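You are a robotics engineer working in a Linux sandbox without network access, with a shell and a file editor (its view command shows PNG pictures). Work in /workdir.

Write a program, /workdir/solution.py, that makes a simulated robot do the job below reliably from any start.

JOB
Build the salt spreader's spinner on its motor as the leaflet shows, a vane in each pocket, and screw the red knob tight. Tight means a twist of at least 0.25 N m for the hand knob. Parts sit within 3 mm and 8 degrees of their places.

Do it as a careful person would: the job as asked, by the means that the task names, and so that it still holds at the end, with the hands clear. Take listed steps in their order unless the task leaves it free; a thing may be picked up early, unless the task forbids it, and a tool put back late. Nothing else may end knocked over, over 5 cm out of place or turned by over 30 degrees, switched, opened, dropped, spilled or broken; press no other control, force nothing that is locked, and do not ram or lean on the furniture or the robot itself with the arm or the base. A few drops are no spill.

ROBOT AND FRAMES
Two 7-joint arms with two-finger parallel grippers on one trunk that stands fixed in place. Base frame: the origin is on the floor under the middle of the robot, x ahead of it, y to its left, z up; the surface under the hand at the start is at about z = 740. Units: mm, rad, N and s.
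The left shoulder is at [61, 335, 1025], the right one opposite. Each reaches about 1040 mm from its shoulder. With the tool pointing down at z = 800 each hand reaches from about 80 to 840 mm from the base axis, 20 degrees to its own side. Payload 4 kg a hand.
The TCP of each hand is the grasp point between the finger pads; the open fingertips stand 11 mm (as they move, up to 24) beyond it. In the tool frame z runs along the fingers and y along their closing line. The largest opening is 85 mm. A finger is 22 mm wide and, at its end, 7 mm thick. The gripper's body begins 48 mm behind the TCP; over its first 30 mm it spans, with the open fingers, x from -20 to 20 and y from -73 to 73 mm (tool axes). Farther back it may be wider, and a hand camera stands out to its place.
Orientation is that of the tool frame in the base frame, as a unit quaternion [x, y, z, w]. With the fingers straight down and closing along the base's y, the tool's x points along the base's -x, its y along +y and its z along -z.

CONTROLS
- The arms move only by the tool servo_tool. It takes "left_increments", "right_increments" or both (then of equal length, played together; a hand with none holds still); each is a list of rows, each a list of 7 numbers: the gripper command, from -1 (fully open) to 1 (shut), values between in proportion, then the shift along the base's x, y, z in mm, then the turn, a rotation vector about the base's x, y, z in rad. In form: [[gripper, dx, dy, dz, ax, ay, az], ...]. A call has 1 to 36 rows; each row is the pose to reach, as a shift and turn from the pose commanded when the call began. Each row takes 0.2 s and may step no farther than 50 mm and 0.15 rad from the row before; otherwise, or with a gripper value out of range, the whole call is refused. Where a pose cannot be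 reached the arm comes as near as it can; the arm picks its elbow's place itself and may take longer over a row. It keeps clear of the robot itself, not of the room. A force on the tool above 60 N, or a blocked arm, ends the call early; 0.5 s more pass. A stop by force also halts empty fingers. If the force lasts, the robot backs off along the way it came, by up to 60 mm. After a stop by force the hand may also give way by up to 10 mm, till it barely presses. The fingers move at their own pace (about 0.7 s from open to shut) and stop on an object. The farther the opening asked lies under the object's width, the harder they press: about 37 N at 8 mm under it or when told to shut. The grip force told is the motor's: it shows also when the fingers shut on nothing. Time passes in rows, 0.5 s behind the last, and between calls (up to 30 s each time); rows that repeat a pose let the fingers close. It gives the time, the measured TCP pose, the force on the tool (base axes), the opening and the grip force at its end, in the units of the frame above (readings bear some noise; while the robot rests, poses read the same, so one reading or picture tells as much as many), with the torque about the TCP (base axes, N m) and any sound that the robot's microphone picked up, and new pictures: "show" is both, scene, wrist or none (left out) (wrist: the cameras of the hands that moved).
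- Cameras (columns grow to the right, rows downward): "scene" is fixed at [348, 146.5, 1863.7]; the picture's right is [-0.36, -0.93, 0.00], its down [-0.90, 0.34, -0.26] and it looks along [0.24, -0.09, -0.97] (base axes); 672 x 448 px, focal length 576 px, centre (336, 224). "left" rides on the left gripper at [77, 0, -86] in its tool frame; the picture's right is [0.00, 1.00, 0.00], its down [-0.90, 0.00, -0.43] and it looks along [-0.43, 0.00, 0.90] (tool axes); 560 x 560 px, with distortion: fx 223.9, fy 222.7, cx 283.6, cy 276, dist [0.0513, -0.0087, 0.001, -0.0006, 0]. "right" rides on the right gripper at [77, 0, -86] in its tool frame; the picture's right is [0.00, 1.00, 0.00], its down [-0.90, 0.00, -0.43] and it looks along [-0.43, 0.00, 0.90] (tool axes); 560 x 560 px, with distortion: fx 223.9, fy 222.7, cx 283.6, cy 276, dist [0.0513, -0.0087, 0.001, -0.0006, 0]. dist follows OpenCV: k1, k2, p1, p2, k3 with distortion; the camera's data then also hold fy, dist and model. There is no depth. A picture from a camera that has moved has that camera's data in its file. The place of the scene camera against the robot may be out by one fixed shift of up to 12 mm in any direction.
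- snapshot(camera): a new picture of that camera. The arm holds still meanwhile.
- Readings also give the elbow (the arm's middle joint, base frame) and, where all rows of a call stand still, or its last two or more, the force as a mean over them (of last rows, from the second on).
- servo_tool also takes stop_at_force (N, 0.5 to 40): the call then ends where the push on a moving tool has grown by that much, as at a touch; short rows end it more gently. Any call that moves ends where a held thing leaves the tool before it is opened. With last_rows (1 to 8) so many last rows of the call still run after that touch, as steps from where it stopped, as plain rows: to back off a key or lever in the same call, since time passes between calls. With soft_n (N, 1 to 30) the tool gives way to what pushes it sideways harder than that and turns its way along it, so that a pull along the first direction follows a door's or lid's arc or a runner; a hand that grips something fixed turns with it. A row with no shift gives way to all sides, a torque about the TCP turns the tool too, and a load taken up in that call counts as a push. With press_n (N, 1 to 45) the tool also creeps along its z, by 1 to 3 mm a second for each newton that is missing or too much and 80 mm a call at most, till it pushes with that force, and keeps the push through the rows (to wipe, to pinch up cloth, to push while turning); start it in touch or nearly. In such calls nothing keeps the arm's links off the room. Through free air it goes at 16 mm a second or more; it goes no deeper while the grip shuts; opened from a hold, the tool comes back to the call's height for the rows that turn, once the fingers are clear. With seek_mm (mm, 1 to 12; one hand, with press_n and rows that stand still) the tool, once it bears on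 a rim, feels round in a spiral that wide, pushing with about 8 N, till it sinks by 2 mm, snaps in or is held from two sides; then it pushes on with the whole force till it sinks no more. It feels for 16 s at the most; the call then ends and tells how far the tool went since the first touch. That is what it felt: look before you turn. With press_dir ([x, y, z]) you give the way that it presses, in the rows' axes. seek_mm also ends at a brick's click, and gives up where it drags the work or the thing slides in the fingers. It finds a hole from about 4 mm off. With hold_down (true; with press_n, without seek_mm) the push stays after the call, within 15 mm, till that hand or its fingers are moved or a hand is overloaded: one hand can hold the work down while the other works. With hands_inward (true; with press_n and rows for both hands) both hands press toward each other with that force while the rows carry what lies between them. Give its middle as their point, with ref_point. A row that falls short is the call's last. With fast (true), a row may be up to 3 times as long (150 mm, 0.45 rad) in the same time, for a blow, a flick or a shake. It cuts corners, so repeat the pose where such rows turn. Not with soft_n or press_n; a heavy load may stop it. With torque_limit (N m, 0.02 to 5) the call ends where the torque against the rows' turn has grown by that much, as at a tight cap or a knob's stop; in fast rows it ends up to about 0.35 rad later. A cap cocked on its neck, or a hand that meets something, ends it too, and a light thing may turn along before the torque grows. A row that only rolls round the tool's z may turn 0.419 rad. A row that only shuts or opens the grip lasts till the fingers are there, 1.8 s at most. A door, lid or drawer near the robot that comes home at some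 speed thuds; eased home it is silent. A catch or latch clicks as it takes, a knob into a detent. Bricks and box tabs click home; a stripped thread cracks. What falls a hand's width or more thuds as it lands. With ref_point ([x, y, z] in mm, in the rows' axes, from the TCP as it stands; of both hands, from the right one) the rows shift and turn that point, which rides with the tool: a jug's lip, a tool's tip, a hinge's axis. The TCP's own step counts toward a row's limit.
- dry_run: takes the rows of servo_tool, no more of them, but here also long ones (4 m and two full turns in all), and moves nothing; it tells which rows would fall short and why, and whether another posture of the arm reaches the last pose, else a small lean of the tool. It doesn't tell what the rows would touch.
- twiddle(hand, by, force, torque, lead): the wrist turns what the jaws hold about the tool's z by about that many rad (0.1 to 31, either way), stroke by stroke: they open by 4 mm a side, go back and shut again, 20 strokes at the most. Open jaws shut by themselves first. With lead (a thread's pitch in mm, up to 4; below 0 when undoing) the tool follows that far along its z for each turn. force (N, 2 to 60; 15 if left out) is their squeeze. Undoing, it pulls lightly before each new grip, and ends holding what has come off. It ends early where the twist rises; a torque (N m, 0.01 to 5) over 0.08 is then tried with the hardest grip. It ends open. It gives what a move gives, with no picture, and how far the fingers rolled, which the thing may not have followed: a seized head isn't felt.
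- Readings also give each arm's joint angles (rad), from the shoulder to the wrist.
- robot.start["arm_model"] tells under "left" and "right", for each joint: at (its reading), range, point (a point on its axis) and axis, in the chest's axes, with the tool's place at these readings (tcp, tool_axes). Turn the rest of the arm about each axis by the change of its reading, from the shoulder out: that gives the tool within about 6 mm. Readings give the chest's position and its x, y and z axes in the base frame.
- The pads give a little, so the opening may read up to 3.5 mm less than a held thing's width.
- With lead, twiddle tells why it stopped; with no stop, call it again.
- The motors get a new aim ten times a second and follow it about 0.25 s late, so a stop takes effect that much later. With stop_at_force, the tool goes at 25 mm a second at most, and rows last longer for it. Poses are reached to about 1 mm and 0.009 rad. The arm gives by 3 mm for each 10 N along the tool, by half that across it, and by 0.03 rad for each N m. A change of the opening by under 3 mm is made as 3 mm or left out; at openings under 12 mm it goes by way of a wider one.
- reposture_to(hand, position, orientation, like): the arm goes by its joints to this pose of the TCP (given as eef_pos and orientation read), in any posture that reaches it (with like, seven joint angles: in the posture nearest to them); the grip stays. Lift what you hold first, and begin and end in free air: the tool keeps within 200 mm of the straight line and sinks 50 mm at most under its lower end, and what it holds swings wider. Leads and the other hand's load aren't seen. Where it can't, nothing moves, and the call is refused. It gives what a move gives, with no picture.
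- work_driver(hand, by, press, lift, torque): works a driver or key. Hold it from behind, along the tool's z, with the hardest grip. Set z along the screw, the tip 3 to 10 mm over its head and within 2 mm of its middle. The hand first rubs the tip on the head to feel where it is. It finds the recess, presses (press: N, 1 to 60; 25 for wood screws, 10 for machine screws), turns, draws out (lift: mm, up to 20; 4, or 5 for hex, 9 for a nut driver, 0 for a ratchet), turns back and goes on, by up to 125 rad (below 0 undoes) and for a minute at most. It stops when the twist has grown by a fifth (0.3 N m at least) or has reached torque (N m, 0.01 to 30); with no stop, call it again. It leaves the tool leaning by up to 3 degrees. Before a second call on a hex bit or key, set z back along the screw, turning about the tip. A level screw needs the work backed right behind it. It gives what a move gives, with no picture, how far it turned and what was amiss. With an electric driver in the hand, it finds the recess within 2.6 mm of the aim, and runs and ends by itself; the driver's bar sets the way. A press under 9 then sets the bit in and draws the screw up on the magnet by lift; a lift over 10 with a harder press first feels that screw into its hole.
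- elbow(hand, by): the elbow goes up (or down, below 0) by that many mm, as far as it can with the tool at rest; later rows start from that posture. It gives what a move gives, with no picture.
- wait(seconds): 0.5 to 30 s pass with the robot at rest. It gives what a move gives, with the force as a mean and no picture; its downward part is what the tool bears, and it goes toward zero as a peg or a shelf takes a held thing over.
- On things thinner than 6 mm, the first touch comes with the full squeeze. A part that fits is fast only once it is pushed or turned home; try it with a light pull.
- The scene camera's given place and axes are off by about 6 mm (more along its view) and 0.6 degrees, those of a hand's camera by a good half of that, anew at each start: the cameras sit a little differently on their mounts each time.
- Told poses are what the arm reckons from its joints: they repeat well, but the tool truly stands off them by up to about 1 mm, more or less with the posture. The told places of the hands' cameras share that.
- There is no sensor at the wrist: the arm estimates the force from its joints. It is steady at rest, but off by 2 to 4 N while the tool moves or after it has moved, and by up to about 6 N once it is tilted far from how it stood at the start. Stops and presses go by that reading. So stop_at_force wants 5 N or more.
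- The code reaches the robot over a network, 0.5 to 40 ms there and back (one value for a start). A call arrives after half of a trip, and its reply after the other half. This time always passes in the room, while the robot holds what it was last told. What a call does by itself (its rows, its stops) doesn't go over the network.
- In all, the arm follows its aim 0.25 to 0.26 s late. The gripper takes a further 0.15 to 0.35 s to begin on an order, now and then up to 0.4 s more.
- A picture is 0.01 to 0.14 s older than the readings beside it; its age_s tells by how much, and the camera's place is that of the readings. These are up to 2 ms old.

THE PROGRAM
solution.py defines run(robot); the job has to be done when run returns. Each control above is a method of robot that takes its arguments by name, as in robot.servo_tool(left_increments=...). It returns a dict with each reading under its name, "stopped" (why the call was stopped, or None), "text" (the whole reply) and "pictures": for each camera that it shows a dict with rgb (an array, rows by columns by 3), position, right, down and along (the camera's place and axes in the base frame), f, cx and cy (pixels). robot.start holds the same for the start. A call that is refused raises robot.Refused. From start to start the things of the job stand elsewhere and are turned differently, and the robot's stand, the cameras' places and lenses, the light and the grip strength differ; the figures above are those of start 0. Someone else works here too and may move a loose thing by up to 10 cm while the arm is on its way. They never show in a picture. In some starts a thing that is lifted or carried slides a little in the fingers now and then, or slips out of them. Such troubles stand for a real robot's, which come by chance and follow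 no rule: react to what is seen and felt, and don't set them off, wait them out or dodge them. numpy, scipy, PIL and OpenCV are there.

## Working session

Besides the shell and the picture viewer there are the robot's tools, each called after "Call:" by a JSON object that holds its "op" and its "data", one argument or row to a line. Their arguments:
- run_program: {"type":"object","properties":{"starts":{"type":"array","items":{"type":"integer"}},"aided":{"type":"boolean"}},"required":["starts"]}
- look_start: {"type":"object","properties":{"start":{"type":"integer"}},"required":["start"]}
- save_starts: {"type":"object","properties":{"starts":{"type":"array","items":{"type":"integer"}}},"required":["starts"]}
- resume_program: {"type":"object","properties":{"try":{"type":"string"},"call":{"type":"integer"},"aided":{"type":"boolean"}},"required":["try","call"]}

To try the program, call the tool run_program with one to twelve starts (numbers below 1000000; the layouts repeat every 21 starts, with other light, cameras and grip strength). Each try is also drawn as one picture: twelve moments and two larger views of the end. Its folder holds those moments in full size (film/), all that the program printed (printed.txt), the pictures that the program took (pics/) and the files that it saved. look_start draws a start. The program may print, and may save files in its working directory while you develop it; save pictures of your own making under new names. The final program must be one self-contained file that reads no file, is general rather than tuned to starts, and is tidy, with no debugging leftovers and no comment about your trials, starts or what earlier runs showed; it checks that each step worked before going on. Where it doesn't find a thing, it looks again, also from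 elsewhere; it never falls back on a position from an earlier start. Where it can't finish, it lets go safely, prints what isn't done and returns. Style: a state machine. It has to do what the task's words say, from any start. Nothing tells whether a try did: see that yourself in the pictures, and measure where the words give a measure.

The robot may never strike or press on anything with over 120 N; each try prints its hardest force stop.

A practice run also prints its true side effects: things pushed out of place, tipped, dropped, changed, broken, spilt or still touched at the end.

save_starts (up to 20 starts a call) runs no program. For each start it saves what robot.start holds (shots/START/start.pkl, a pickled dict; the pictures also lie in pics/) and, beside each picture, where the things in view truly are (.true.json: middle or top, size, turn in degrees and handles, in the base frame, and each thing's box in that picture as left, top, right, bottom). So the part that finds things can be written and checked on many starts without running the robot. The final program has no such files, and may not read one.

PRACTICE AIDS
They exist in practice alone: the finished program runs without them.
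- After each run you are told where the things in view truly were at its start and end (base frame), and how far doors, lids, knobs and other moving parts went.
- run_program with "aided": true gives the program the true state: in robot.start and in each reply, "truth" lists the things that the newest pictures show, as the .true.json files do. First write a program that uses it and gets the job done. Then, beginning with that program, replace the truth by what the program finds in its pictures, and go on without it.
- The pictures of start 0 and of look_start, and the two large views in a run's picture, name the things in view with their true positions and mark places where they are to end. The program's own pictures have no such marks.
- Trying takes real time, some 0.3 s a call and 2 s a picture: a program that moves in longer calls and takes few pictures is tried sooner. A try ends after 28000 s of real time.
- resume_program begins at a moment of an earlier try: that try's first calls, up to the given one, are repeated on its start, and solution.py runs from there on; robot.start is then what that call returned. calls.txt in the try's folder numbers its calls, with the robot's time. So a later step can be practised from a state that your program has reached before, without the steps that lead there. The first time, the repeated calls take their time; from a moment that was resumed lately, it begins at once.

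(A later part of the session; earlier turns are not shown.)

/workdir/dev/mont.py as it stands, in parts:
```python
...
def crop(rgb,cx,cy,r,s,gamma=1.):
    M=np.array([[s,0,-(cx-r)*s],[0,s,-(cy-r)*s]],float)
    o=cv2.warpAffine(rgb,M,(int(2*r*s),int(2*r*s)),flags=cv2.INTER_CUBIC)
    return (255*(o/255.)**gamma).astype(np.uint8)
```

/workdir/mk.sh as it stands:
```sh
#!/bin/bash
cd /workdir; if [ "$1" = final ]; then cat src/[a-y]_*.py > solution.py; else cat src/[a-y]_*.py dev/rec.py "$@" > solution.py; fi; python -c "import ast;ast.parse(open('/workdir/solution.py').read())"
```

```bash
cd /workdir; cat src/c_search.py; sed -n 1,160p src/c_finding.py
```

```text
# ---------------------------------------------------------------- searching for a fallen part

GREYS = ("motor", "vane", "hub", "agitator", "washer")
ANYHOW = np.array([6, 6, 6, 0.3, 0.3, 0.3])


class Clue:
    """What one picture says of the points at which a lost part may be: 1 for, -1 against, 0 if it can't tell."""

    def __init__(self, view, kind, known):
        self.view = view
        colours = view.image / view.white
        like = colours.max(axis=2) < 0.45 if kind == "vane" else has_colour(kind, colours)
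        if kind in GREYS:
            around = cv2.medianBlur(view.rgb, 71).astype(np.float32)
            like &= np.abs(view.image - around).max(axis=2) > (0.2 if kind == "vane" else 0.05) * around.max(axis=2)
        self.votes = np.where(like, 1, -1).astype(np.int8)
        self.disc, self.disc_top = np.zeros_like(like), -np.inf
        for thing in known:
            covered = self.covered(thing)
            if thing.kind == "disc":
                self.disc, self.disc_top = covered, thing.pose.t[2] + DISC_FACE - POCKET_DEPTH
            else:
                alike = thing.kind == "leaflet" or (thing.kind in GREYS) == (kind in GREYS)
                self.votes[covered & (alike | ~like)] = 0
        rows, columns = like.shape
        pixels = lattice(np.arange(4, rows, 8), np.arange(4, columns, 8))[:, ::-1]
        hand = view.behind_hand(view.camera.t + 200 * view.rays(pixels)).reshape(rows // 8, -1).astype(np.uint8)
        self.votes[cv2.resize(cv2.dilate(hand, np.ones((3, 3))), (columns, rows)) > 0] = 0

    def covered(self, thing):
        """The pixels that a known thing takes up, with a rim round them."""
        view, mask = self.view, np.zeros(self.votes.shape, np.uint8)
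        points = thing.pose.out(thing.shape.filling)
        points = points[view.framed(points, 0)]
        if len(points):
            mask[tuple(view.project(points).astype(int).T[::-1])] = 1
            size = 2.4 * thing.shape.grain * view.focal[0] / np.linalg.norm(points - view.camera.t, axis=1).min()
            mask = cv2.dilate(mask, np.ones((2 * int(size / 2) + 3,) * 2))
        return mask > 0

    def at(self, points):
        pixels = self.view.project(points)
        inside = ((pixels > 0) & (pixels < self.votes.shape[::-1])).all(axis=1)
        index = tuple((pixels * inside[:, None]).astype(int).T[::-1])
        return self.votes[index] * (inside & ~(self.disc[index] & (points[:, 2] < self.disc_top)))


def verdict(clues, points):
    """How much the pictures together speak for each point: near 1 only if several do and none is against."""
    votes = np.array([clue.at(points) for clue in clues])
    for_it, against = (votes > 0).sum(axis=0), (votes < 0).sum(axis=0)
    return (for_it - 2.0 * against) / (for_it + 2.0 * against + 1)


def traces(clues, kind, known, point, count=2):
    """The likeliest places of the lost part round the point, on the bench or on the spinner."""
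    axes = np.arange(250, BENCH_X[1], 5.0), np.arange(*BENCH_Y, 5.0), TABLE_Z + np.arange(5, 190, 5.0)
    cells = lattice(*axes)
    motor = next(thing for thing in known if thing.kind == "motor")
    possible = (cells[:, 2] < TABLE_Z + 55) | (np.hypot(*(cells - motor.pose.t)[:, :2].T) < 125)
    possible &= np.hypot(*(cells - point)[:, :2].T) < 230
    likely = np.zeros(len(cells), np.float32)
    likely[possible] = np.maximum(verdict(clues, cells[possible]) - 0.5, 0)
    for thing in known:
        likely[likely > 0] *= thing.shape.distance(thing.pose.into(cells[likely > 0])) > 0
    reach = SHAPES[kind].radius
    likely = ndimage.gaussian_filter(likely.reshape([len(axis) for axis in axes]), reach / 10, mode="constant").ravel()
    places = []
    while len(places) < count and likely.max() > 1e-3:
        places.append(cells[likely.argmax()])
        likely[np.linalg.norm(cells - places[-1], axis=1) < 2.2 * reach] = 0
    return places


def suspects(views, kind, known, point):
    """Places worth a close look: where the part seems to lie level, and where its colour shows round the point."""
    levels = [TABLE_Z] + [thing.pose.t[2] + DISC_FACE for thing in known if thing.kind == "disc"]
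    level = [thing for view in views for z in levels for thing in find(view, kind, known, z)]
    if kind != "vane":
        motor = next(thing for thing in known if thing.kind == "motor")
        level += [Thing(kind, motor.pose @ upright(0, 0, z)) for z in np.arange(45, STUD_TOP, 7)]
    for thing in level:
        refine(views, thing, np.array([3, 3, 5, 0.05, 0.05, 0.1]), known, (4, 3, 2, 1.5))
    level = [thing for thing in level if thing.score > 0.55 and misfit(thing, known) < 5.8]
    level = [thing.middle for thing in sorted(level, key=lambda thing: -thing.score)]
    return level + traces([Clue(view, kind, known) for view in views], kind, known, point)


def misfit(thing, known):
    """How far the thing would be sunk into the table or the known things, or else would float over them."""
    body = thing.pose.out(thing.shape.filling)
    gaps = [other.shape.distance(other.pose.into(body)).min() for other in known]
    return abs(min(body[:, 2].min() - TABLE_Z, *gaps))


def attitudes(shape):
    """Axes for all the ways in which the shape can lie, about a third of a radian apart."""
    spins = np.arange(0, shape.period - 0.1, PI / 10) if shape.period else [0.0]
    for tilt in np.arange(0, 6 if shape.two_faced else 11) * PI / 10:
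        for bearing in np.linspace(0, 2 * PI, max(round(20 * np.sin(tilt)), 1), endpoint=False):
            yield from (rot_z(bearing) @ rot([0, tilt, 0]) @ rot_z(spin) for spin in spins)


def rough_poses(clues, kind, place, count=20):
    """Poses near the place, well apart, in which the part best fills the room that the pictures leave for it."""
    shape = SHAPES[kind]
    step, span = shape.radius / 10, np.arange(-24, 25)
    room = verdict(clues, place + step * lattice(span, span, span)).reshape((len(span),) * 3)
    body = shape.filling[::1 + len(shape.filling) // 90] - UP * shape.height / 2
    shifts = lattice(*[np.arange(-8, 9, 2)] * 3)
    strides = np.array([len(span) ** 2, len(span), 1])
    fits = []
    for axes in attitudes(shape):
        cells = (np.rint(body @ axes.T / step).astype(int) + 24) @ strides
        merits = room.ravel()[(shifts @ strides)[:, None] + cells].mean(axis=1)
        fits.append((merits.max(), Pose(place + step * shifts[merits.argmax()] - axes[:, 2] * shape.height / 2, axes)))
    poses, telling = [], 0 if kind == "vane" else 2
    for _, pose in sorted(fits, key=lambda fit: -fit[0]):
        alike = [min(pose.R[:, 2] @ other.R[:, 2], abs(pose.R[:, telling] @ other.R[:, telling])) for other in poses]
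        if len(poses) < count and max(alike, default=0) < 0.9:
            poses.append(pose)
    return poses


def sweep_in_space(views, thing, span, known):
    """Shifts the thing by up to span mm in any direction, to where its edges best fit all the pictures."""
    shifts = lattice(*[np.linspace(-span, span, 2 * int(min(span / 1.5, 10)) + 1)] * 3)
    merits = np.zeros(len(shifts))
    for view in views:
        outline = Outline.of(view, thing, known)
        outline.edges = outline.edges[::1 + len(outline.edges) // 50]
        if len(outline.edges) >= 12:
            pixels, normals = outline.drawn(thing.pose)
            rates = view.jacobian(thing.pose.out(outline.edges[:, :3]))
            strength = view.edge_strength(pixels + np.tensordot(shifts, rates, (1, 1)), normals[None])
            merits += (strength / (strength + 4.0)).mean(axis=1)
    thing.pose = thing.pose.shifted(shifts[merits.argmax()])
    return merits.max()


def level_poses(kind, place):
    """The poses, centred on the place, in which the part can rest on a level face."""
    shape = SHAPES[kind]
    rests = ((0, PI), (1.62, 2 * PI), (PI, PI)) if kind == "vane" else ((0, shape.period or 0.1),)
    turns = [rot_z(yaw) @ rot([roll, 0, 0]) for roll, period in rests for yaw in np.arange(0, period, PI / 16)]
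    return [Pose(place - axes[:, 2] * shape.height / 2, axes) for axes in turns]


def find_anyhow(views, kind, known, place):
    """The part near that place, in whatever way it lies, or None."""
    shape, clues = SHAPES[kind], [Clue(view, kind, known) for view in views]

    def likeliest(poses, span, count):
        things = [Thing(kind, pose) for pose in poses]
        return sorted(things, key=lambda thing: -sweep_in_space(views, thing, span, known))[:count]

    def merit(thing):
        refine(views, thing, ANYHOW, known, (6, 4, 3, 3, 2, 2, 1.5, 1.5))
        if shape.two_faced and thing.pose.tilt > PI / 2:
            thing.pose = thing.pose @ Pose(UP * shape.height, rot([PI, 0, 0]))
        colour = verdict(clues, thing.pose.out(shape.filling)).mean()
        shown = sum(shown_share(view, thing, known)[0] > 0.3 for view in views)
        if shown < 2 or colour < -0.3 or misfit(thing, known) > 5.8:
            thing.score = 0.0
        return thing.score + 0.3 * colour

    trials = likeliest(rough_poses(clues, kind, place), 0.2 * shape.radius, 8)
    trials += likeliest(level_poses(kind, place), 18, 5 if kind == "vane" else 2)
    best = max(trials, key=merit)
    return best if best.score > (0.53 if kind in ("vane", "agitator") else 0.65) else None


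# ---------------------------------------------------------------- finding things

BENCH_X, BENCH_Y, CELL = (280.0, 1000.0), (-620.0, 620.0), 2.0

# The height and the radii of the circles by which each round thing is noticed.
CIRCLES = {"motor": (35.5, 40.8), "disc": (9, 99.5), "hub": (20, 26, 8), "seal": (10, 21, 10.7), "knob": (28, 19.8),
           "cone": (15, 28), "washer": (8, 17, 10.5), "agitator": (18, 16, 8)}


def has_colour(kind, colours):
    """Which of these colours, given as shares of the table's, can belong to that kind of thing."""
    red, green, blue = np.moveaxis(colours, -1, 0)
    bright = colours.max(axis=-1)
    grey = bright < 1.3 * colours.min(axis=-1) + 0.05
    return {"vane": grey & (bright < 0.5),
            "motor": grey & (bright < 0.75),
            "agitator": grey & (bright > 0.25),
            "washer": grey & (bright > 0.55),
            "hub": grey & (bright > 0.45),
            "cone": blue > 1.35 * green + 0.03,
            "seal": (red > 1.5 * green + 0.03) & (green < 1.6 * blue + 0.03),
            "knob": (red > 1.6 * green + 0.03) & (green < 1.6 * blue + 0.03),
            "disc": (red > 1.3 * green + 0.03) & (green > 1.5 * blue)}[kind]


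def shown_share(view, thing, others):
    """The share of the thing that nothing hides in this view."""
    points = thing.pose.out(thing.shape.core[::1 + len(thing.shape.core) // 80])
    shown = view.framed(points) & ~view.behind_hand(points)
    for other in others:
        if other is not thing:
            shown &= ~hides(other, points, unit(view.camera.t - points))
    return shown.mean(), points[shown]


def believable(view, thing, others=(), least_shown=0.6, leeway=0.0):
    """Whether both the edges and the colour in the picture bear out the fitted thing."""
    share, points = shown_share(view, thing, others)
    if share < least_shown or thing.score + leeway < (0.58 if thing.kind in ("vane", "agitator") else 0.7):
        return False
    if thing.kind in ("seal", "knob") and thing.on_table:
        middle = view.colours(view.project(thing.pose.out([[0, 0, 0.7 * thing.shape.height]])))[0]
        if has_colour("seal", middle / view.white) != (thing.kind == "knob"):
            return False
    return has_colour(thing.kind, view.colours(view.project(points)) / view.white).mean() > 0.6


def circle_seeds(view, kind, level, count=4):
    """The places on this level at which the picture, seen in plan, best shows the thing's circle."""
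    height, radius = CIRCLES[kind][:2]
    xs, ys = np.arange(*BENCH_X, CELL), np.arange(*BENCH_Y, CELL)
    points = np.dstack([*np.meshgrid(xs, ys), np.full((len(ys), len(xs)), level + height)])
    plan = view.colours(view.project(points))
    gx, gy = cv2.Sobel(plan, cv2.CV_32F, 1, 0) / 8, cv2.Sobel(plan, cv2.CV_32F, 0, 1) / 8
    doubled = np.dstack([(gx * gx - gy * gy).sum(2), (2 * gx * gy).sum(2)])
    doubled *= (view.framed(points) / ((gx * gx + gy * gy).sum(2) + 30.0))[..., None]
    reach = int(radius / CELL) + 3
    dx, dy = np.meshgrid(*[np.arange(-reach, reach + 1) * CELL] * 2)

    def band(middle):
        weights = np.exp(-0.5 * ((np.hypot(dx, dy) - middle) / 1.3) ** 2)
        return weights / weights.sum()

    bands, angle = np.mean([band(r) for r in CIRCLES[kind][1:]], axis=0), 2 * np.arctan2(dy, dx)
    merit = sum(cv2.filter2D(doubled[..., i], -1, bands * wave(angle)) for i, wave in enumerate((np.cos, np.sin)))
    merit *= cv2.filter2D(has_colour(kind, plan / view.white).astype(np.float32), -1, band(radius - 4)) > 0.55
    peaks = np.argwhere((merit > 0.3) & (merit == cv2.dilate(merit, np.ones((11, 11)))))
    peaks = sorted(peaks, key=lambda peak: -merit[tuple(peak)])[:count]
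    return [(xs[column], ys[row]) for row, column in peaks]


def patches(view, kind, height, areas):
    """The middle and the long direction, at that height, of each patch with the thing's colour."""
    mask = has_colour(kind, view.image / view.white).astype(np.uint8)
    count, labels, stats, _ = cv2.connectedComponentsWithStats(cv2.morphologyEx(mask, cv2.MORPH_OPEN, np.ones((2, 2))))
    for label in range(1, count):
        if not 25 < stats[label, cv2.CC_STAT_AREA] < 20000:
            continue
        points = view.on_level(np.argwhere(labels == label)[:, ::-1], height)
        if not on_bench(points.mean(axis=0)):
            continue
        spreads, axes = np.linalg.eigh(np.cov(points[:, :2].T))
        if areas[0] < 12 * np.sqrt(abs(spreads.prod())) < areas[1]:
            yield points.mean(axis=0), np.arctan2(axes[1, 1], axes[0, 1])


def on_bench(point):
    return BENCH_X[0] < point[0] < BENCH_X[1] and BENCH_Y[0] < point[1] < BENCH_Y[1]


def find(view, kind, others=(), level=TABLE_Z):
    """The upright things of that kind that the picture shows on this level, apart from the known others."""
    shape = SHAPES[kind]
    if kind == "vane":
        seeds = [(*middle[:2], yaw + np.linspace(-0.36, 0.36, 7), 9)
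                 for middle, yaw in patches(view, kind, level + 14, (400, 4500))]
    else:
        yaws = np.arange(0, shape.period, 0.09 if kind == "disc" else 0.17) if shape.period else [0.0]
        seeds = [(x, y, yaws, 3) for x, y in circle_seeds(view, kind, level, 1 if kind in ("disc", "motor") else 4)]
    found = []
    for x, y, yaws, span in seeds:
        thing = Thing(kind, upright(x, y, level))
        if not any(overlaps(thing, other) for other in (*others, *found)):
            refine([view], place_roughly(view, thing, span, yaws, others), ON_TABLE, others)
            if believable(view, thing, others) and (kind != "motor" or face_motor(view, thing)):
                thing.pose.t[2] = level
                found.append(thing)
    return found


def overlaps(thing, other):
    middle = thing.pose.out([[0, 0, thing.shape.height / 2]])
    return other.shape.distance(other.pose.into(middle))[0] < 3


def face_motor(view, motor):
    """Turns the motor so that its can lies where the picture shows one. False if it shows none."""
    can = np.c_[np.linspace(60, 110, 12), np.zeros(12), np.full(12, 35.0)]
    poses = [Pose(motor.pose.t, rot_z(turn) @ motor.pose.R) for turn in (0, PI)]
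    dark = [has_colour("vane", view.colours(view.project(pose.out(can))) / view.white).mean() for pose in poses]
    motor.pose = poses[int(np.argmax(dark))]
    return max(dark) > 0.7 > min(dark)


def find_leaflet(view):
    """The leaflet, noticed by its round drawing of the spinner, or None."""
    found = []
    for middle, _ in patches(view, "disc", TABLE_Z + ROUND_DRAWING[2], (150, 9000)):
        best = (0.0, None)
        for yaw in np.arange(-0.5, 0.51, 0.04):
            pose = Pose(middle - rot_z(yaw) @ ROUND_DRAWING, rot_z(yaw))
            best = max(best, sweep(Outline(view, SHAPES["leaflet"].edges), pose, 24, 1.5), key=lambda fit: fit[0])
        found.append(best)
    _, pose = max(found, key=lambda fit: fit[0], default=(0.0, None))
    if pose is None:
        return None
    leaflet = refine([view], Thing("leaflet", pose), ON_TABLE, reaches=(4, 3, 3, 2, 2))
    return leaflet if leaflet.score > 0.73 else None


def sight_on_seat(views, part, seat, others):
    """Measures a part that was let go at its seat, where it may also have caught higher up."""
    level = rot_z(seat.yaw)
    start = Pose(seat.t, rot_z(seat.yaw if part.kind != "knob" else part.pose.yaw))
    if part.kind == "vane":
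        spread = np.array([2, 1, 3, 0.01, 0.08, 0.02])
        guesses = [start @ Pose((0, 0, z), rot([0, tip, 0])) for z, tip in ((0, 0), (3, 0.09), (3, -0.09))]
        guesses += [start @ upright(0, aside, POCKET_DEPTH) for aside in (-2.5, 0, 2.5)]
    else:
        spread = np.array([1, 1, 4, 0.02, 0.02, 0.05])
        turns = np.arange(0, PI / 3, 0.17) if part.kind == "knob" else [0]
        guesses = [start @ upright(0, 0, z, turn) for z in (0, 5, part.pose.t[2] - seat.t[2]) for turn in turns]
    fits = [refine(views, Thing(part.kind, guess), spread, others, axes=level) for guess in guesses]
    best = max(fits, key=lambda fit: fit.score)
    part.pose, part.score = best.pose, best.score
```

```bash
cd /workdir; ./mk.sh final; awk 'length>120{print FILENAME": "FNR}' solution.py; python -m pyflakes solution.py 2>&1 | head; wc -l solution.py; grep -n "print(" solution.py; grep -n "open(\|truth\|pickle" solution.py; rm -rf src_044; cp -r src src_044; md5sum solution.py
```

```text
python3.13: No module named pyflakes
2139 solution.py
1642:                print(f"{state.name}: {setback}")
1648:            print("Not done:", ", ".join(step.name for step in self.steps))
1650:            print("The spinner is built and its knob is tight.")
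1735:        print("The motor was not found.")
1833:            print(f"The {part.kind} is not where it was.")
2111:            print(f"The {kind} was not found.")
45377952f6ecb8a96902c6b74301e898  solution.py
```

Call:
{"op": "run_program", "data": {
  "starts": [129,130,131,132,133,134,135,136,137,138,139,140]
}}

```text
start 129: the program ran to its end; ended at 778 s after 309 calls; force stops 0; side effects: none; picture: runs/044_start129/film.png
truly, at the start (base frame, mm): shaft seal middle [573.0, -167.0, 745.0], turned -98.0 degrees; drive hub middle [426.0, -163.0, 750.0], turned -50.0 degrees; spinner disc middle [596.0, 310.0, 752.0], turned -61.0 degrees; spinner vane middle [676.0, -139.0, 754.0], turned -15.0 degrees; spinner vane middle [666.0, -202.0, 754.0], turned -6.0 degrees; spinner vane middle [744.0, -244.0, 754.0], turned 1.0 degrees; spinner vane middle [646.0, -297.0, 754.0], turned -12.0 degrees; clamp cone middle [532.0, -246.0, 757.0], turned -116.0 degrees; salt agitator middle [761.0, -150.0, 749.0], turned -81.0 degrees; thrust washer middle [735.0, -349.0, 744.0], turned -115.0 degrees; hand knob middle [494.0, 71.0, 755.0], turned -100.0 degrees
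truly, at the end (base frame, mm): spinner disc middle [660.0, 0.0, 827.0], turned -90.0 degrees; spinner vane middle [660.0, 56.0, 832.0], turned 91.0 degrees; spinner vane middle [604.0, 0.0, 832.0], turned 0.0 degrees; spinner vane middle [717.0, 0.0, 832.0], turned 0.0 degrees; spinner vane middle [661.0, -56.0, 832.0], turned 90.0 degrees; clamp cone middle [660.0, 0.0, 841.0], turned -131.0 degrees; salt agitator middle [660.0, 0.0, 867.0], turned -90.0 degrees; thrust washer middle [661.0, 0.0, 880.0], turned -115.0 degrees; hand knob middle [660.0, 0.0, 899.0], turned 165.0 degrees
GRASP: the vane is not between the fingers
The spinner is built and its knob is tight.

start 130: the program ran to its end; ended at 744 s after 292 calls; force stops 0; side effects: none; picture: runs/044_start130/film.png
truly, at the start (base frame, mm): shaft seal middle [476.0, -28.0, 745.0], turned -119.0 degrees; drive hub middle [562.0, -226.0, 750.0], turned -65.0 degrees; spinner disc middle [579.0, 303.0, 752.0], turned -70.0 degrees; spinner vane middle [564.0, -38.0, 754.0], turned -1.0 degrees; spinner vane middle [772.0, -241.0, 754.0], turned -18.0 degrees; spinner vane middle [659.0, -184.0, 754.0], turned 28.0 degrees; spinner vane middle [593.0, -288.0, 754.0], turned -3.0 degrees; clamp cone middle [556.0, -370.0, 757.0], turned -59.0 degrees; salt agitator middle [652.0, -88.0, 749.0], turned -94.0 degrees; thrust washer middle [693.0, -273.0, 744.0], turned -85.0 degrees; hand knob middle [545.0, 97.0, 755.0], turned -54.0 degrees
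truly, at the end (base frame, mm): spinner disc middle [660.0, 0.0, 827.0], turned -90.0 degrees; spinner vane middle [661.0, -56.0, 832.0], turned 90.0 degrees; spinner vane middle [605.0, 0.0, 832.0], turned 0.0 degrees; spinner vane middle [717.0, 0.0, 832.0], turned -1.0 degrees; spinner vane middle [661.0, 56.0, 832.0], turned 90.0 degrees; clamp cone middle [661.0, 1.0, 841.0], turned -59.0 degrees; salt agitator middle [660.0, 0.0, 867.0], turned -92.0 degrees; thrust washer middle [660.0, 0.0, 880.0], turned -85.0 degrees; hand knob middle [660.0, 0.0, 899.0], turned -85.0 degrees
The spinner is built and its knob is tight.

start 131: the program ran to its end; ended at 790 s after 314 calls; force stops 0; side effects: none; picture: runs/044_start131/film.png
truly, at the start (base frame, mm): shaft seal middle [477.0, -95.0, 745.0], turned -90.0 degrees; drive hub middle [462.0, -212.0, 750.0], turned -58.0 degrees; spinner disc middle [589.0, 273.0, 752.0], turned -95.0 degrees; spinner vane middle [548.0, -40.0, 754.0], turned 20.0 degrees; spinner vane middle [767.0, -242.0, 754.0], turned 20.0 degrees; spinner vane middle [617.0, -279.0, 754.0], turned 1.0 degrees; spinner vane middle [612.0, -219.0, 754.0], turned 13.0 degrees; clamp cone middle [607.0, -396.0, 757.0], turned -85.0 degrees; salt agitator middle [735.0, -137.0, 749.0], turned -82.0 degrees; thrust washer middle [849.0, -312.0, 744.0], turned -91.0 degrees; hand knob middle [509.0, 36.0, 755.0], turned -119.0 degrees
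truly, at the end (base frame, mm): spinner disc middle [660.0, 0.0, 827.0], turned -90.0 degrees; spinner vane middle [661.0, -56.0, 832.0], turned 90.0 degrees; spinner vane middle [717.0, 1.0, 832.0], turned 0.0 degrees; spinner vane middle [605.0, 0.0, 832.0], turned 0.0 degrees; spinner vane middle [660.0, 56.0, 832.0], turned 91.0 degrees; clamp cone middle [660.0, 0.0, 841.0], turned -84.0 degrees; salt agitator middle [660.0, 0.0, 867.0], turned -91.0 degrees; thrust washer middle [661.0, 0.0, 880.0], turned -76.0 degrees; hand knob middle [660.0, 0.0, 899.0], turned 149.0 degrees
CARRY: the right hand did not get through: stopped in row 11 (right hand): the held thing left the tool; the commanded pose is now the measured one
The spinner is built and its knob is tight.

start 132: the program ran to its end; ended at 702 s after 276 calls; force stops 0; side effects: none; picture: runs/044_start132/film.png
truly, at the start (base frame, mm): shaft seal middle [574.0, -155.0, 745.0], turned -71.0 degrees; drive hub middle [545.0, -248.0, 750.0], turned -76.0 degrees; spinner disc middle [588.0, 285.0, 752.0], turned -61.0 degrees; spinner vane middle [664.0, -126.0, 754.0], turned -22.0 degrees; spinner vane middle [652.0, -205.0, 754.0], turned 15.0 degrees; spinner vane middle [660.0, -277.0, 754.0], turned 6.0 degrees; spinner vane middle [599.0, -329.0, 754.0], turned 5.0 degrees; clamp cone middle [647.0, -404.0, 757.0], turned -100.0 degrees; salt agitator middle [763.0, -202.0, 749.0], turned -30.0 degrees; thrust washer middle [753.0, -333.0, 744.0], turned -104.0 degrees; hand knob middle [467.0, 46.0, 755.0], turned -89.0 degrees
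truly, at the end (base frame, mm): spinner disc middle [660.0, 0.0, 827.0], turned -89.0 degrees; spinner vane middle [661.0, -56.0, 832.0], turned -90.0 degrees; spinner vane middle [716.0, 1.0, 832.0], turned 1.0 degrees; spinner vane middle [660.0, 57.0, 832.0], turned 91.0 degrees; spinner vane middle [604.0, -1.0, 832.0], turned 1.0 degrees; clamp cone middle [661.0, 0.0, 841.0], turned -100.0 degrees; salt agitator middle [660.0, 0.0, 867.0], turned 2.0 degrees; thrust washer middle [661.0, -1.0, 880.0], turned -104.0 degrees; hand knob middle [660.0, 0.0, 899.0], turned -150.0 degrees
The spinner is built and its knob is tight.

start 133: the program ran to its end; ended at 831 s after 311 calls; force stops 0; side effects: none; picture: runs/044_start133/film.png
truly, at the start (base frame, mm): shaft seal middle [488.0, -116.0, 745.0], turned -80.0 degrees; drive hub middle [471.0, -225.0, 750.0], turned -81.0 degrees; spinner disc middle [613.0, 285.0, 752.0], turned -55.0 degrees; spinner vane middle [780.0, -135.0, 754.0], turned -19.0 degrees; spinner vane middle [742.0, -247.0, 754.0], turned 19.0 degrees; spinner vane middle [584.0, -276.0, 754.0], turned -13.0 degrees; spinner vane middle [633.0, -190.0, 754.0], turned 32.0 degrees; clamp cone middle [672.0, -398.0, 757.0], turned -87.0 degrees; salt agitator middle [659.0, -100.0, 749.0], turned -68.0 degrees; thrust washer middle [728.0, -306.0, 744.0], turned -96.0 degrees; hand knob middle [496.0, 94.0, 755.0], turned -124.0 degrees
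truly, at the end (base frame, mm): spinner disc middle [660.0, 0.0, 827.0], turned -90.0 degrees; spinner vane middle [660.0, -56.0, 832.0], turned 90.0 degrees; spinner vane middle [660.0, 57.0, 832.0], turned 90.0 degrees; spinner vane middle [604.0, 1.0, 832.0], turned 0.0 degrees; spinner vane middle [716.0, 0.0, 832.0], turned 0.0 degrees; clamp cone middle [660.0, 0.0, 841.0], turned -87.0 degrees; salt agitator middle [660.0, 0.0, 867.0], turned -2.0 degrees; thrust washer middle [661.0, 0.0, 880.0], turned -141.0 degrees; hand knob middle [660.0, 0.0, 899.0], turned 165.0 degrees
GRASP: no room to take the agitator this way
The spinner is built and its knob is tight.

start 134: the program ran to its end; ended at 913 s after 366 calls; force stops 0; side effects: none; picture: runs/044_start134/film.png
truly, at the start (base frame, mm): shaft seal middle [493.0, -64.0, 745.0], turned -91.0 degrees; drive hub middle [430.0, -189.0, 750.0], turned -82.0 degrees; spinner disc middle [588.0, 264.0, 752.0], turned -88.0 degrees; spinner vane middle [619.0, -100.0, 754.0], turned -32.0 degrees; spinner vane middle [744.0, -170.0, 754.0], turned 15.0 degrees; spinner vane middle [569.0, -217.0, 754.0], turned 15.0 degrees; spinner vane middle [749.0, -362.0, 754.0], turned 12.0 degrees; clamp cone middle [519.0, -319.0, 757.0], turned -77.0 degrees; salt agitator middle [727.0, -88.0, 749.0], turned -57.0 degrees; thrust washer middle [669.0, -179.0, 744.0], turned -60.0 degrees; hand knob middle [604.0, 75.0, 755.0], turned -87.0 degrees
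truly, at the end (base frame, mm): spinner disc middle [660.0, 0.0, 827.0], turned -90.0 degrees; spinner vane middle [661.0, -56.0, 832.0], turned 90.0 degrees; spinner vane middle [660.0, 56.0, 832.0], turned 90.0 degrees; spinner vane middle [717.0, 1.0, 832.0], turned 0.0 degrees; spinner vane middle [604.0, 0.0, 832.0], turned 0.0 degrees; clamp cone middle [660.0, 1.0, 841.0], turned -92.0 degrees; salt agitator middle [660.0, 0.0, 867.0], turned 2.0 degrees; thrust washer middle [660.0, 1.0, 880.0], turned -59.0 degrees; hand knob middle [660.0, 0.0, 899.0], turned 106.0 degrees
GRASP: the right hand did not get through: stopped in row 5 (right hand): the held thing left the tool; the commanded pose is now the measured one
GRASP: the left hand did not get through: stopped in row 6 (left hand): the held thing left the tool; the commanded pose is now the measured one
The spinner is built and its knob is tight.

start 135: the program ran to its end; ended at 769 s after 309 calls; force stops 0; side effects: none; picture: runs/044_start135/film.png
truly, at the start (base frame, mm): shaft seal middle [478.0, -100.0, 745.0], turned -67.0 degrees; drive hub middle [492.0, -241.0, 750.0], turned -109.0 degrees; spinner disc middle [577.0, 293.0, 752.0], turned -85.0 degrees; spinner vane middle [737.0, -146.0, 754.0], turned -2.0 degrees; spinner vane middle [619.0, -231.0, 754.0], turned 6.0 degrees; spinner vane middle [639.0, -131.0, 754.0], turned 3.0 degrees; spinner vane middle [631.0, -355.0, 754.0], turned -16.0 degrees; clamp cone middle [411.0, -277.0, 757.0], turned -91.0 degrees; salt agitator middle [750.0, -224.0, 749.0], turned -60.0 degrees; thrust washer middle [809.0, -309.0, 744.0], turned -87.0 degrees; hand knob middle [566.0, 12.0, 755.0], turned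 -74.0 degrees
truly, at the end (base frame, mm): spinner disc middle [660.0, 0.0, 827.0], turned -90.0 degrees; spinner vane middle [716.0, 1.0, 832.0], turned 0.0 degrees; spinner vane middle [660.0, 57.0, 832.0], turned 90.0 degrees; spinner vane middle [661.0, -56.0, 832.0], turned 90.0 degrees; spinner vane middle [605.0, 0.0, 832.0], turned 0.0 degrees; clamp cone middle [661.0, 0.0, 841.0], turned -166.0 degrees; salt agitator middle [660.0, 0.0, 867.0], turned -91.0 degrees; thrust washer middle [660.0, 0.0, 880.0], turned -87.0 degrees; hand knob middle [660.0, 0.0, 899.0], turned -27.0 degrees
The spinner is built and its knob is tight.

start 136: the program ran to its end; ended at 752 s after 296 calls; force stops 0; side effects: none; picture: runs/044_start136/film.png
truly, at the start (base frame, mm): shaft seal middle [500.0, -36.0, 745.0], turned -75.0 degrees; drive hub middle [465.0, -159.0, 750.0], turned -107.0 degrees; spinner disc middle [600.0, 260.0, 752.0], turned -89.0 degrees; spinner vane middle [709.0, -89.0, 754.0], turned -11.0 degrees; spinner vane middle [649.0, -145.0, 754.0], turned -35.0 degrees; spinner vane middle [647.0, -256.0, 754.0], turned 12.0 degrees; spinner vane middle [647.0, -344.0, 754.0], turned 25.0 degrees; clamp cone middle [552.0, -243.0, 757.0], turned -114.0 degrees; salt agitator middle [753.0, -219.0, 749.0], turned -48.0 degrees; thrust washer middle [730.0, -327.0, 744.0], turned -86.0 degrees; hand knob middle [537.0, 37.0, 755.0], turned -110.0 degrees
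truly, at the end (base frame, mm): spinner disc middle [660.0, 0.0, 827.0], turned -90.0 degrees; spinner vane middle [604.0, 0.0, 832.0], turned -180.0 degrees; spinner vane middle [661.0, -56.0, 832.0], turned -90.0 degrees; spinner vane middle [660.0, 56.0, 832.0], turned 91.0 degrees; spinner vane middle [717.0, 0.0, 832.0], turned 1.0 degrees; clamp cone middle [660.0, 1.0, 841.0], turned -129.0 degrees; salt agitator middle [660.0, 0.0, 867.0], turned -1.0 degrees; thrust washer middle [660.0, 1.0, 880.0], turned -131.0 degrees; hand knob middle [660.0, 0.0, 899.0], turned 147.0 degrees
The spinner is built and its knob is tight.

start 137: the program ran to its end; ended at 901 s after 355 calls; force stops 0; side effects: none; picture: runs/044_start137/film.png
truly, at the start (base frame, mm): shaft seal middle [542.0, -121.0, 745.0], turned -82.0 degrees; drive hub middle [438.0, -189.0, 750.0], turned -108.0 degrees; spinner disc middle [616.0, 285.0, 752.0], turned -48.0 degrees; spinner vane middle [672.0, -99.0, 754.0], turned 10.0 degrees; spinner vane middle [569.0, -215.0, 754.0], turned 3.0 degrees; spinner vane middle [636.0, -274.0, 754.0], turned -15.0 degrees; spinner vane middle [646.0, -333.0, 754.0], turned -26.0 degrees; clamp cone middle [533.0, -321.0, 757.0], turned -120.0 degrees; salt agitator middle [750.0, -211.0, 749.0], turned -36.0 degrees; thrust washer middle [858.0, -224.0, 744.0], turned -100.0 degrees; hand knob middle [639.0, 94.0, 755.0], turned -92.0 degrees
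truly, at the end (base frame, mm): spinner disc middle [660.0, 0.0, 827.0], turned 1.0 degrees; spinner vane middle [604.0, -2.0, 832.0], turned 1.0 degrees; spinner vane middle [662.0, -56.0, 832.0], turned -89.0 degrees; spinner vane middle [716.0, 1.0, 832.0], turned 1.0 degrees; spinner vane middle [659.0, 56.0, 832.0], turned 92.0 degrees; clamp cone middle [660.0, 0.0, 841.0], turned -135.0 degrees; salt agitator middle [660.0, 0.0, 867.0], turned 0.0 degrees; thrust washer middle [660.0, 0.0, 880.0], turned -86.0 degrees; hand knob middle [660.0, 0.0, 899.0], turned 120.0 degrees
The spinner is built and its knob is tight.

start 138: the program ran to its end; ended at 774 s after 300 calls; force stops 0; side effects: none; picture: runs/044_start138/film.png
truly, at the start (base frame, mm): shaft seal middle [551.0, -153.0, 745.0], turned -82.0 degrees; drive hub middle [480.0, -209.0, 750.0], turned -97.0 degrees; spinner disc middle [586.0, 267.0, 752.0], turned -77.0 degrees; spinner vane middle [538.0, -95.0, 754.0], turned 14.0 degrees; spinner vane middle [656.0, -94.0, 754.0], turned -7.0 degrees; spinner vane middle [631.0, -168.0, 754.0], turned 2.0 degrees; spinner vane middle [617.0, -211.0, 754.0], turned -15.0 degrees; clamp cone middle [481.0, -287.0, 757.0], turned -97.0 degrees; salt agitator middle [755.0, -224.0, 749.0], turned -76.0 degrees; thrust washer middle [612.0, -332.0, 744.0], turned -108.0 degrees; hand knob middle [477.0, -10.0, 755.0], turned -55.0 degrees
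truly, at the end (base frame, mm): spinner disc middle [660.0, 0.0, 827.0], turned -89.0 degrees; spinner vane middle [660.0, 57.0, 832.0], turned 91.0 degrees; spinner vane middle [717.0, 1.0, 832.0], turned 0.0 degrees; spinner vane middle [605.0, 0.0, 832.0], turned 0.0 degrees; spinner vane middle [661.0, -56.0, 832.0], turned 91.0 degrees; clamp cone middle [661.0, 0.0, 841.0], turned -127.0 degrees; salt agitator middle [660.0, 0.0, 867.0], turned -88.0 degrees; thrust washer middle [661.0, 0.0, 880.0], turned -108.0 degrees; hand knob middle [660.0, 0.0, 899.0], turned -161.0 degrees
GRASP: the vane is not between the fingers
The spinner is built and its knob is tight.

start 139: the program ran to its end; ended at 880 s after 350 calls; force stops 0; side effects: none; picture: runs/044_start139/film.png
truly, at the start (base frame, mm): shaft seal middle [634.0, -165.0, 745.0], turned -75.0 degrees; drive hub middle [411.0, -118.0, 750.0], turned -107.0 degrees; spinner disc middle [587.0, 305.0, 752.0], turned -91.0 degrees; spinner vane middle [523.0, -82.0, 754.0], turned 15.0 degrees; spinner vane middle [748.0, -250.0, 754.0], turned -8.0 degrees; spinner vane middle [612.0, -255.0, 754.0], turned 6.0 degrees; spinner vane middle [582.0, -296.0, 754.0], turned 12.0 degrees; clamp cone middle [467.0, -338.0, 757.0], turned -114.0 degrees; salt agitator middle [755.0, -185.0, 749.0], turned -82.0 degrees; thrust washer middle [682.0, -316.0, 744.0], turned -71.0 degrees; hand knob middle [652.0, 165.0, 755.0], turned -88.0 degrees
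truly, at the end (base frame, mm): spinner disc middle [660.0, 0.0, 827.0], turned -90.0 degrees; spinner vane middle [717.0, 0.0, 832.0], turned 0.0 degrees; spinner vane middle [661.0, 57.0, 832.0], turned 90.0 degrees; spinner vane middle [661.0, -56.0, 832.0], turned 90.0 degrees; spinner vane middle [605.0, 0.0, 832.0], turned 0.0 degrees; clamp cone middle [661.0, 0.0, 841.0], turned -144.0 degrees; salt agitator middle [660.0, -1.0, 867.0], turned -91.0 degrees; thrust washer middle [661.0, 0.0, 880.0], turned -72.0 degrees; hand knob middle [660.0, 0.0, 899.0], turned -154.0 degrees
CHECK: the seal does not sit
The spinner is built and its knob is tight.

start 140: the program ran to its end; ended at 762 s after 301 calls; force stops 0; side effects: none; picture: runs/044_start140/film.png
truly, at the start (base frame, mm): shaft seal middle [509.0, -141.0, 745.0], turned -89.0 degrees; drive hub middle [515.0, -229.0, 750.0], turned -105.0 degrees; spinner disc middle [628.0, 291.0, 752.0], turned -69.0 degrees; spinner vane middle [626.0, -151.0, 754.0], turned 3.0 degrees; spinner vane middle [715.0, -120.0, 754.0], turned 24.0 degrees; spinner vane middle [674.0, -189.0, 754.0], turned 4.0 degrees; spinner vane middle [636.0, -314.0, 754.0], turned 10.0 degrees; clamp cone middle [628.0, -386.0, 757.0], turned -63.0 degrees; salt agitator middle [763.0, -211.0, 749.0], turned -70.0 degrees; thrust washer middle [858.0, -273.0, 744.0], turned -81.0 degrees; hand knob middle [598.0, 83.0, 755.0], turned -94.0 degrees
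truly, at the end (base frame, mm): spinner disc middle [660.0, 0.0, 827.0], turned -89.0 degrees; spinner vane middle [662.0, -56.0, 832.0], turned 91.0 degrees; spinner vane middle [660.0, 56.0, 832.0], turned 91.0 degrees; spinner vane middle [604.0, 0.0, 832.0], turned 1.0 degrees; spinner vane middle [717.0, 1.0, 832.0], turned 1.0 degrees; clamp cone middle [661.0, 0.0, 841.0], turned -63.0 degrees; salt agitator middle [660.0, 0.0, 867.0], turned -92.0 degrees; thrust washer middle [660.0, 0.0, 880.0], turned -66.0 degrees; hand knob middle [660.0, 0.0, 899.0], turned 108.0 degrees
The spinner is built and its knob is tight.
```

```bash
cd /workdir; ls runs/044_start134 runs/044_start134/film | head -40; cat runs/044_start134/printed.txt; python - <<'E'
from PIL import Image
ims=[Image.open(f'/workdir/runs/044_start{s}/film.png').crop((20,600,620,1000)).resize((450,300)) for s in range(129,141)]
M=Image.new('RGB',(450*4,900))
for i,im in enumerate(ims): M.paste(im,(450*(i%4),300*(i//4)))
M.save('/workdir/pics/ends_044.png')
E
```

```text
runs/044_start134:
calls.txt
film
film.png
pics
printed.txt
solution.py

runs/044_start134/film:
00_0s.png
01_38s.png
02_89s.png
03_114s.png
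04_149s.png
05_189s.png
06_274s.png
07_340s.png
08_424s.png
09_522s.png
10_761s.png
11_913s.png
GRASP: the right hand did not get through: stopped in row 5 (right hand): the held thing left the tool; the commanded pose is now the measured one
GRASP: the left hand did not get through: stopped in row 6 (left hand): the held thing left the tool; the commanded pose is now the measured one
The spinner is built and its knob is tight.
```

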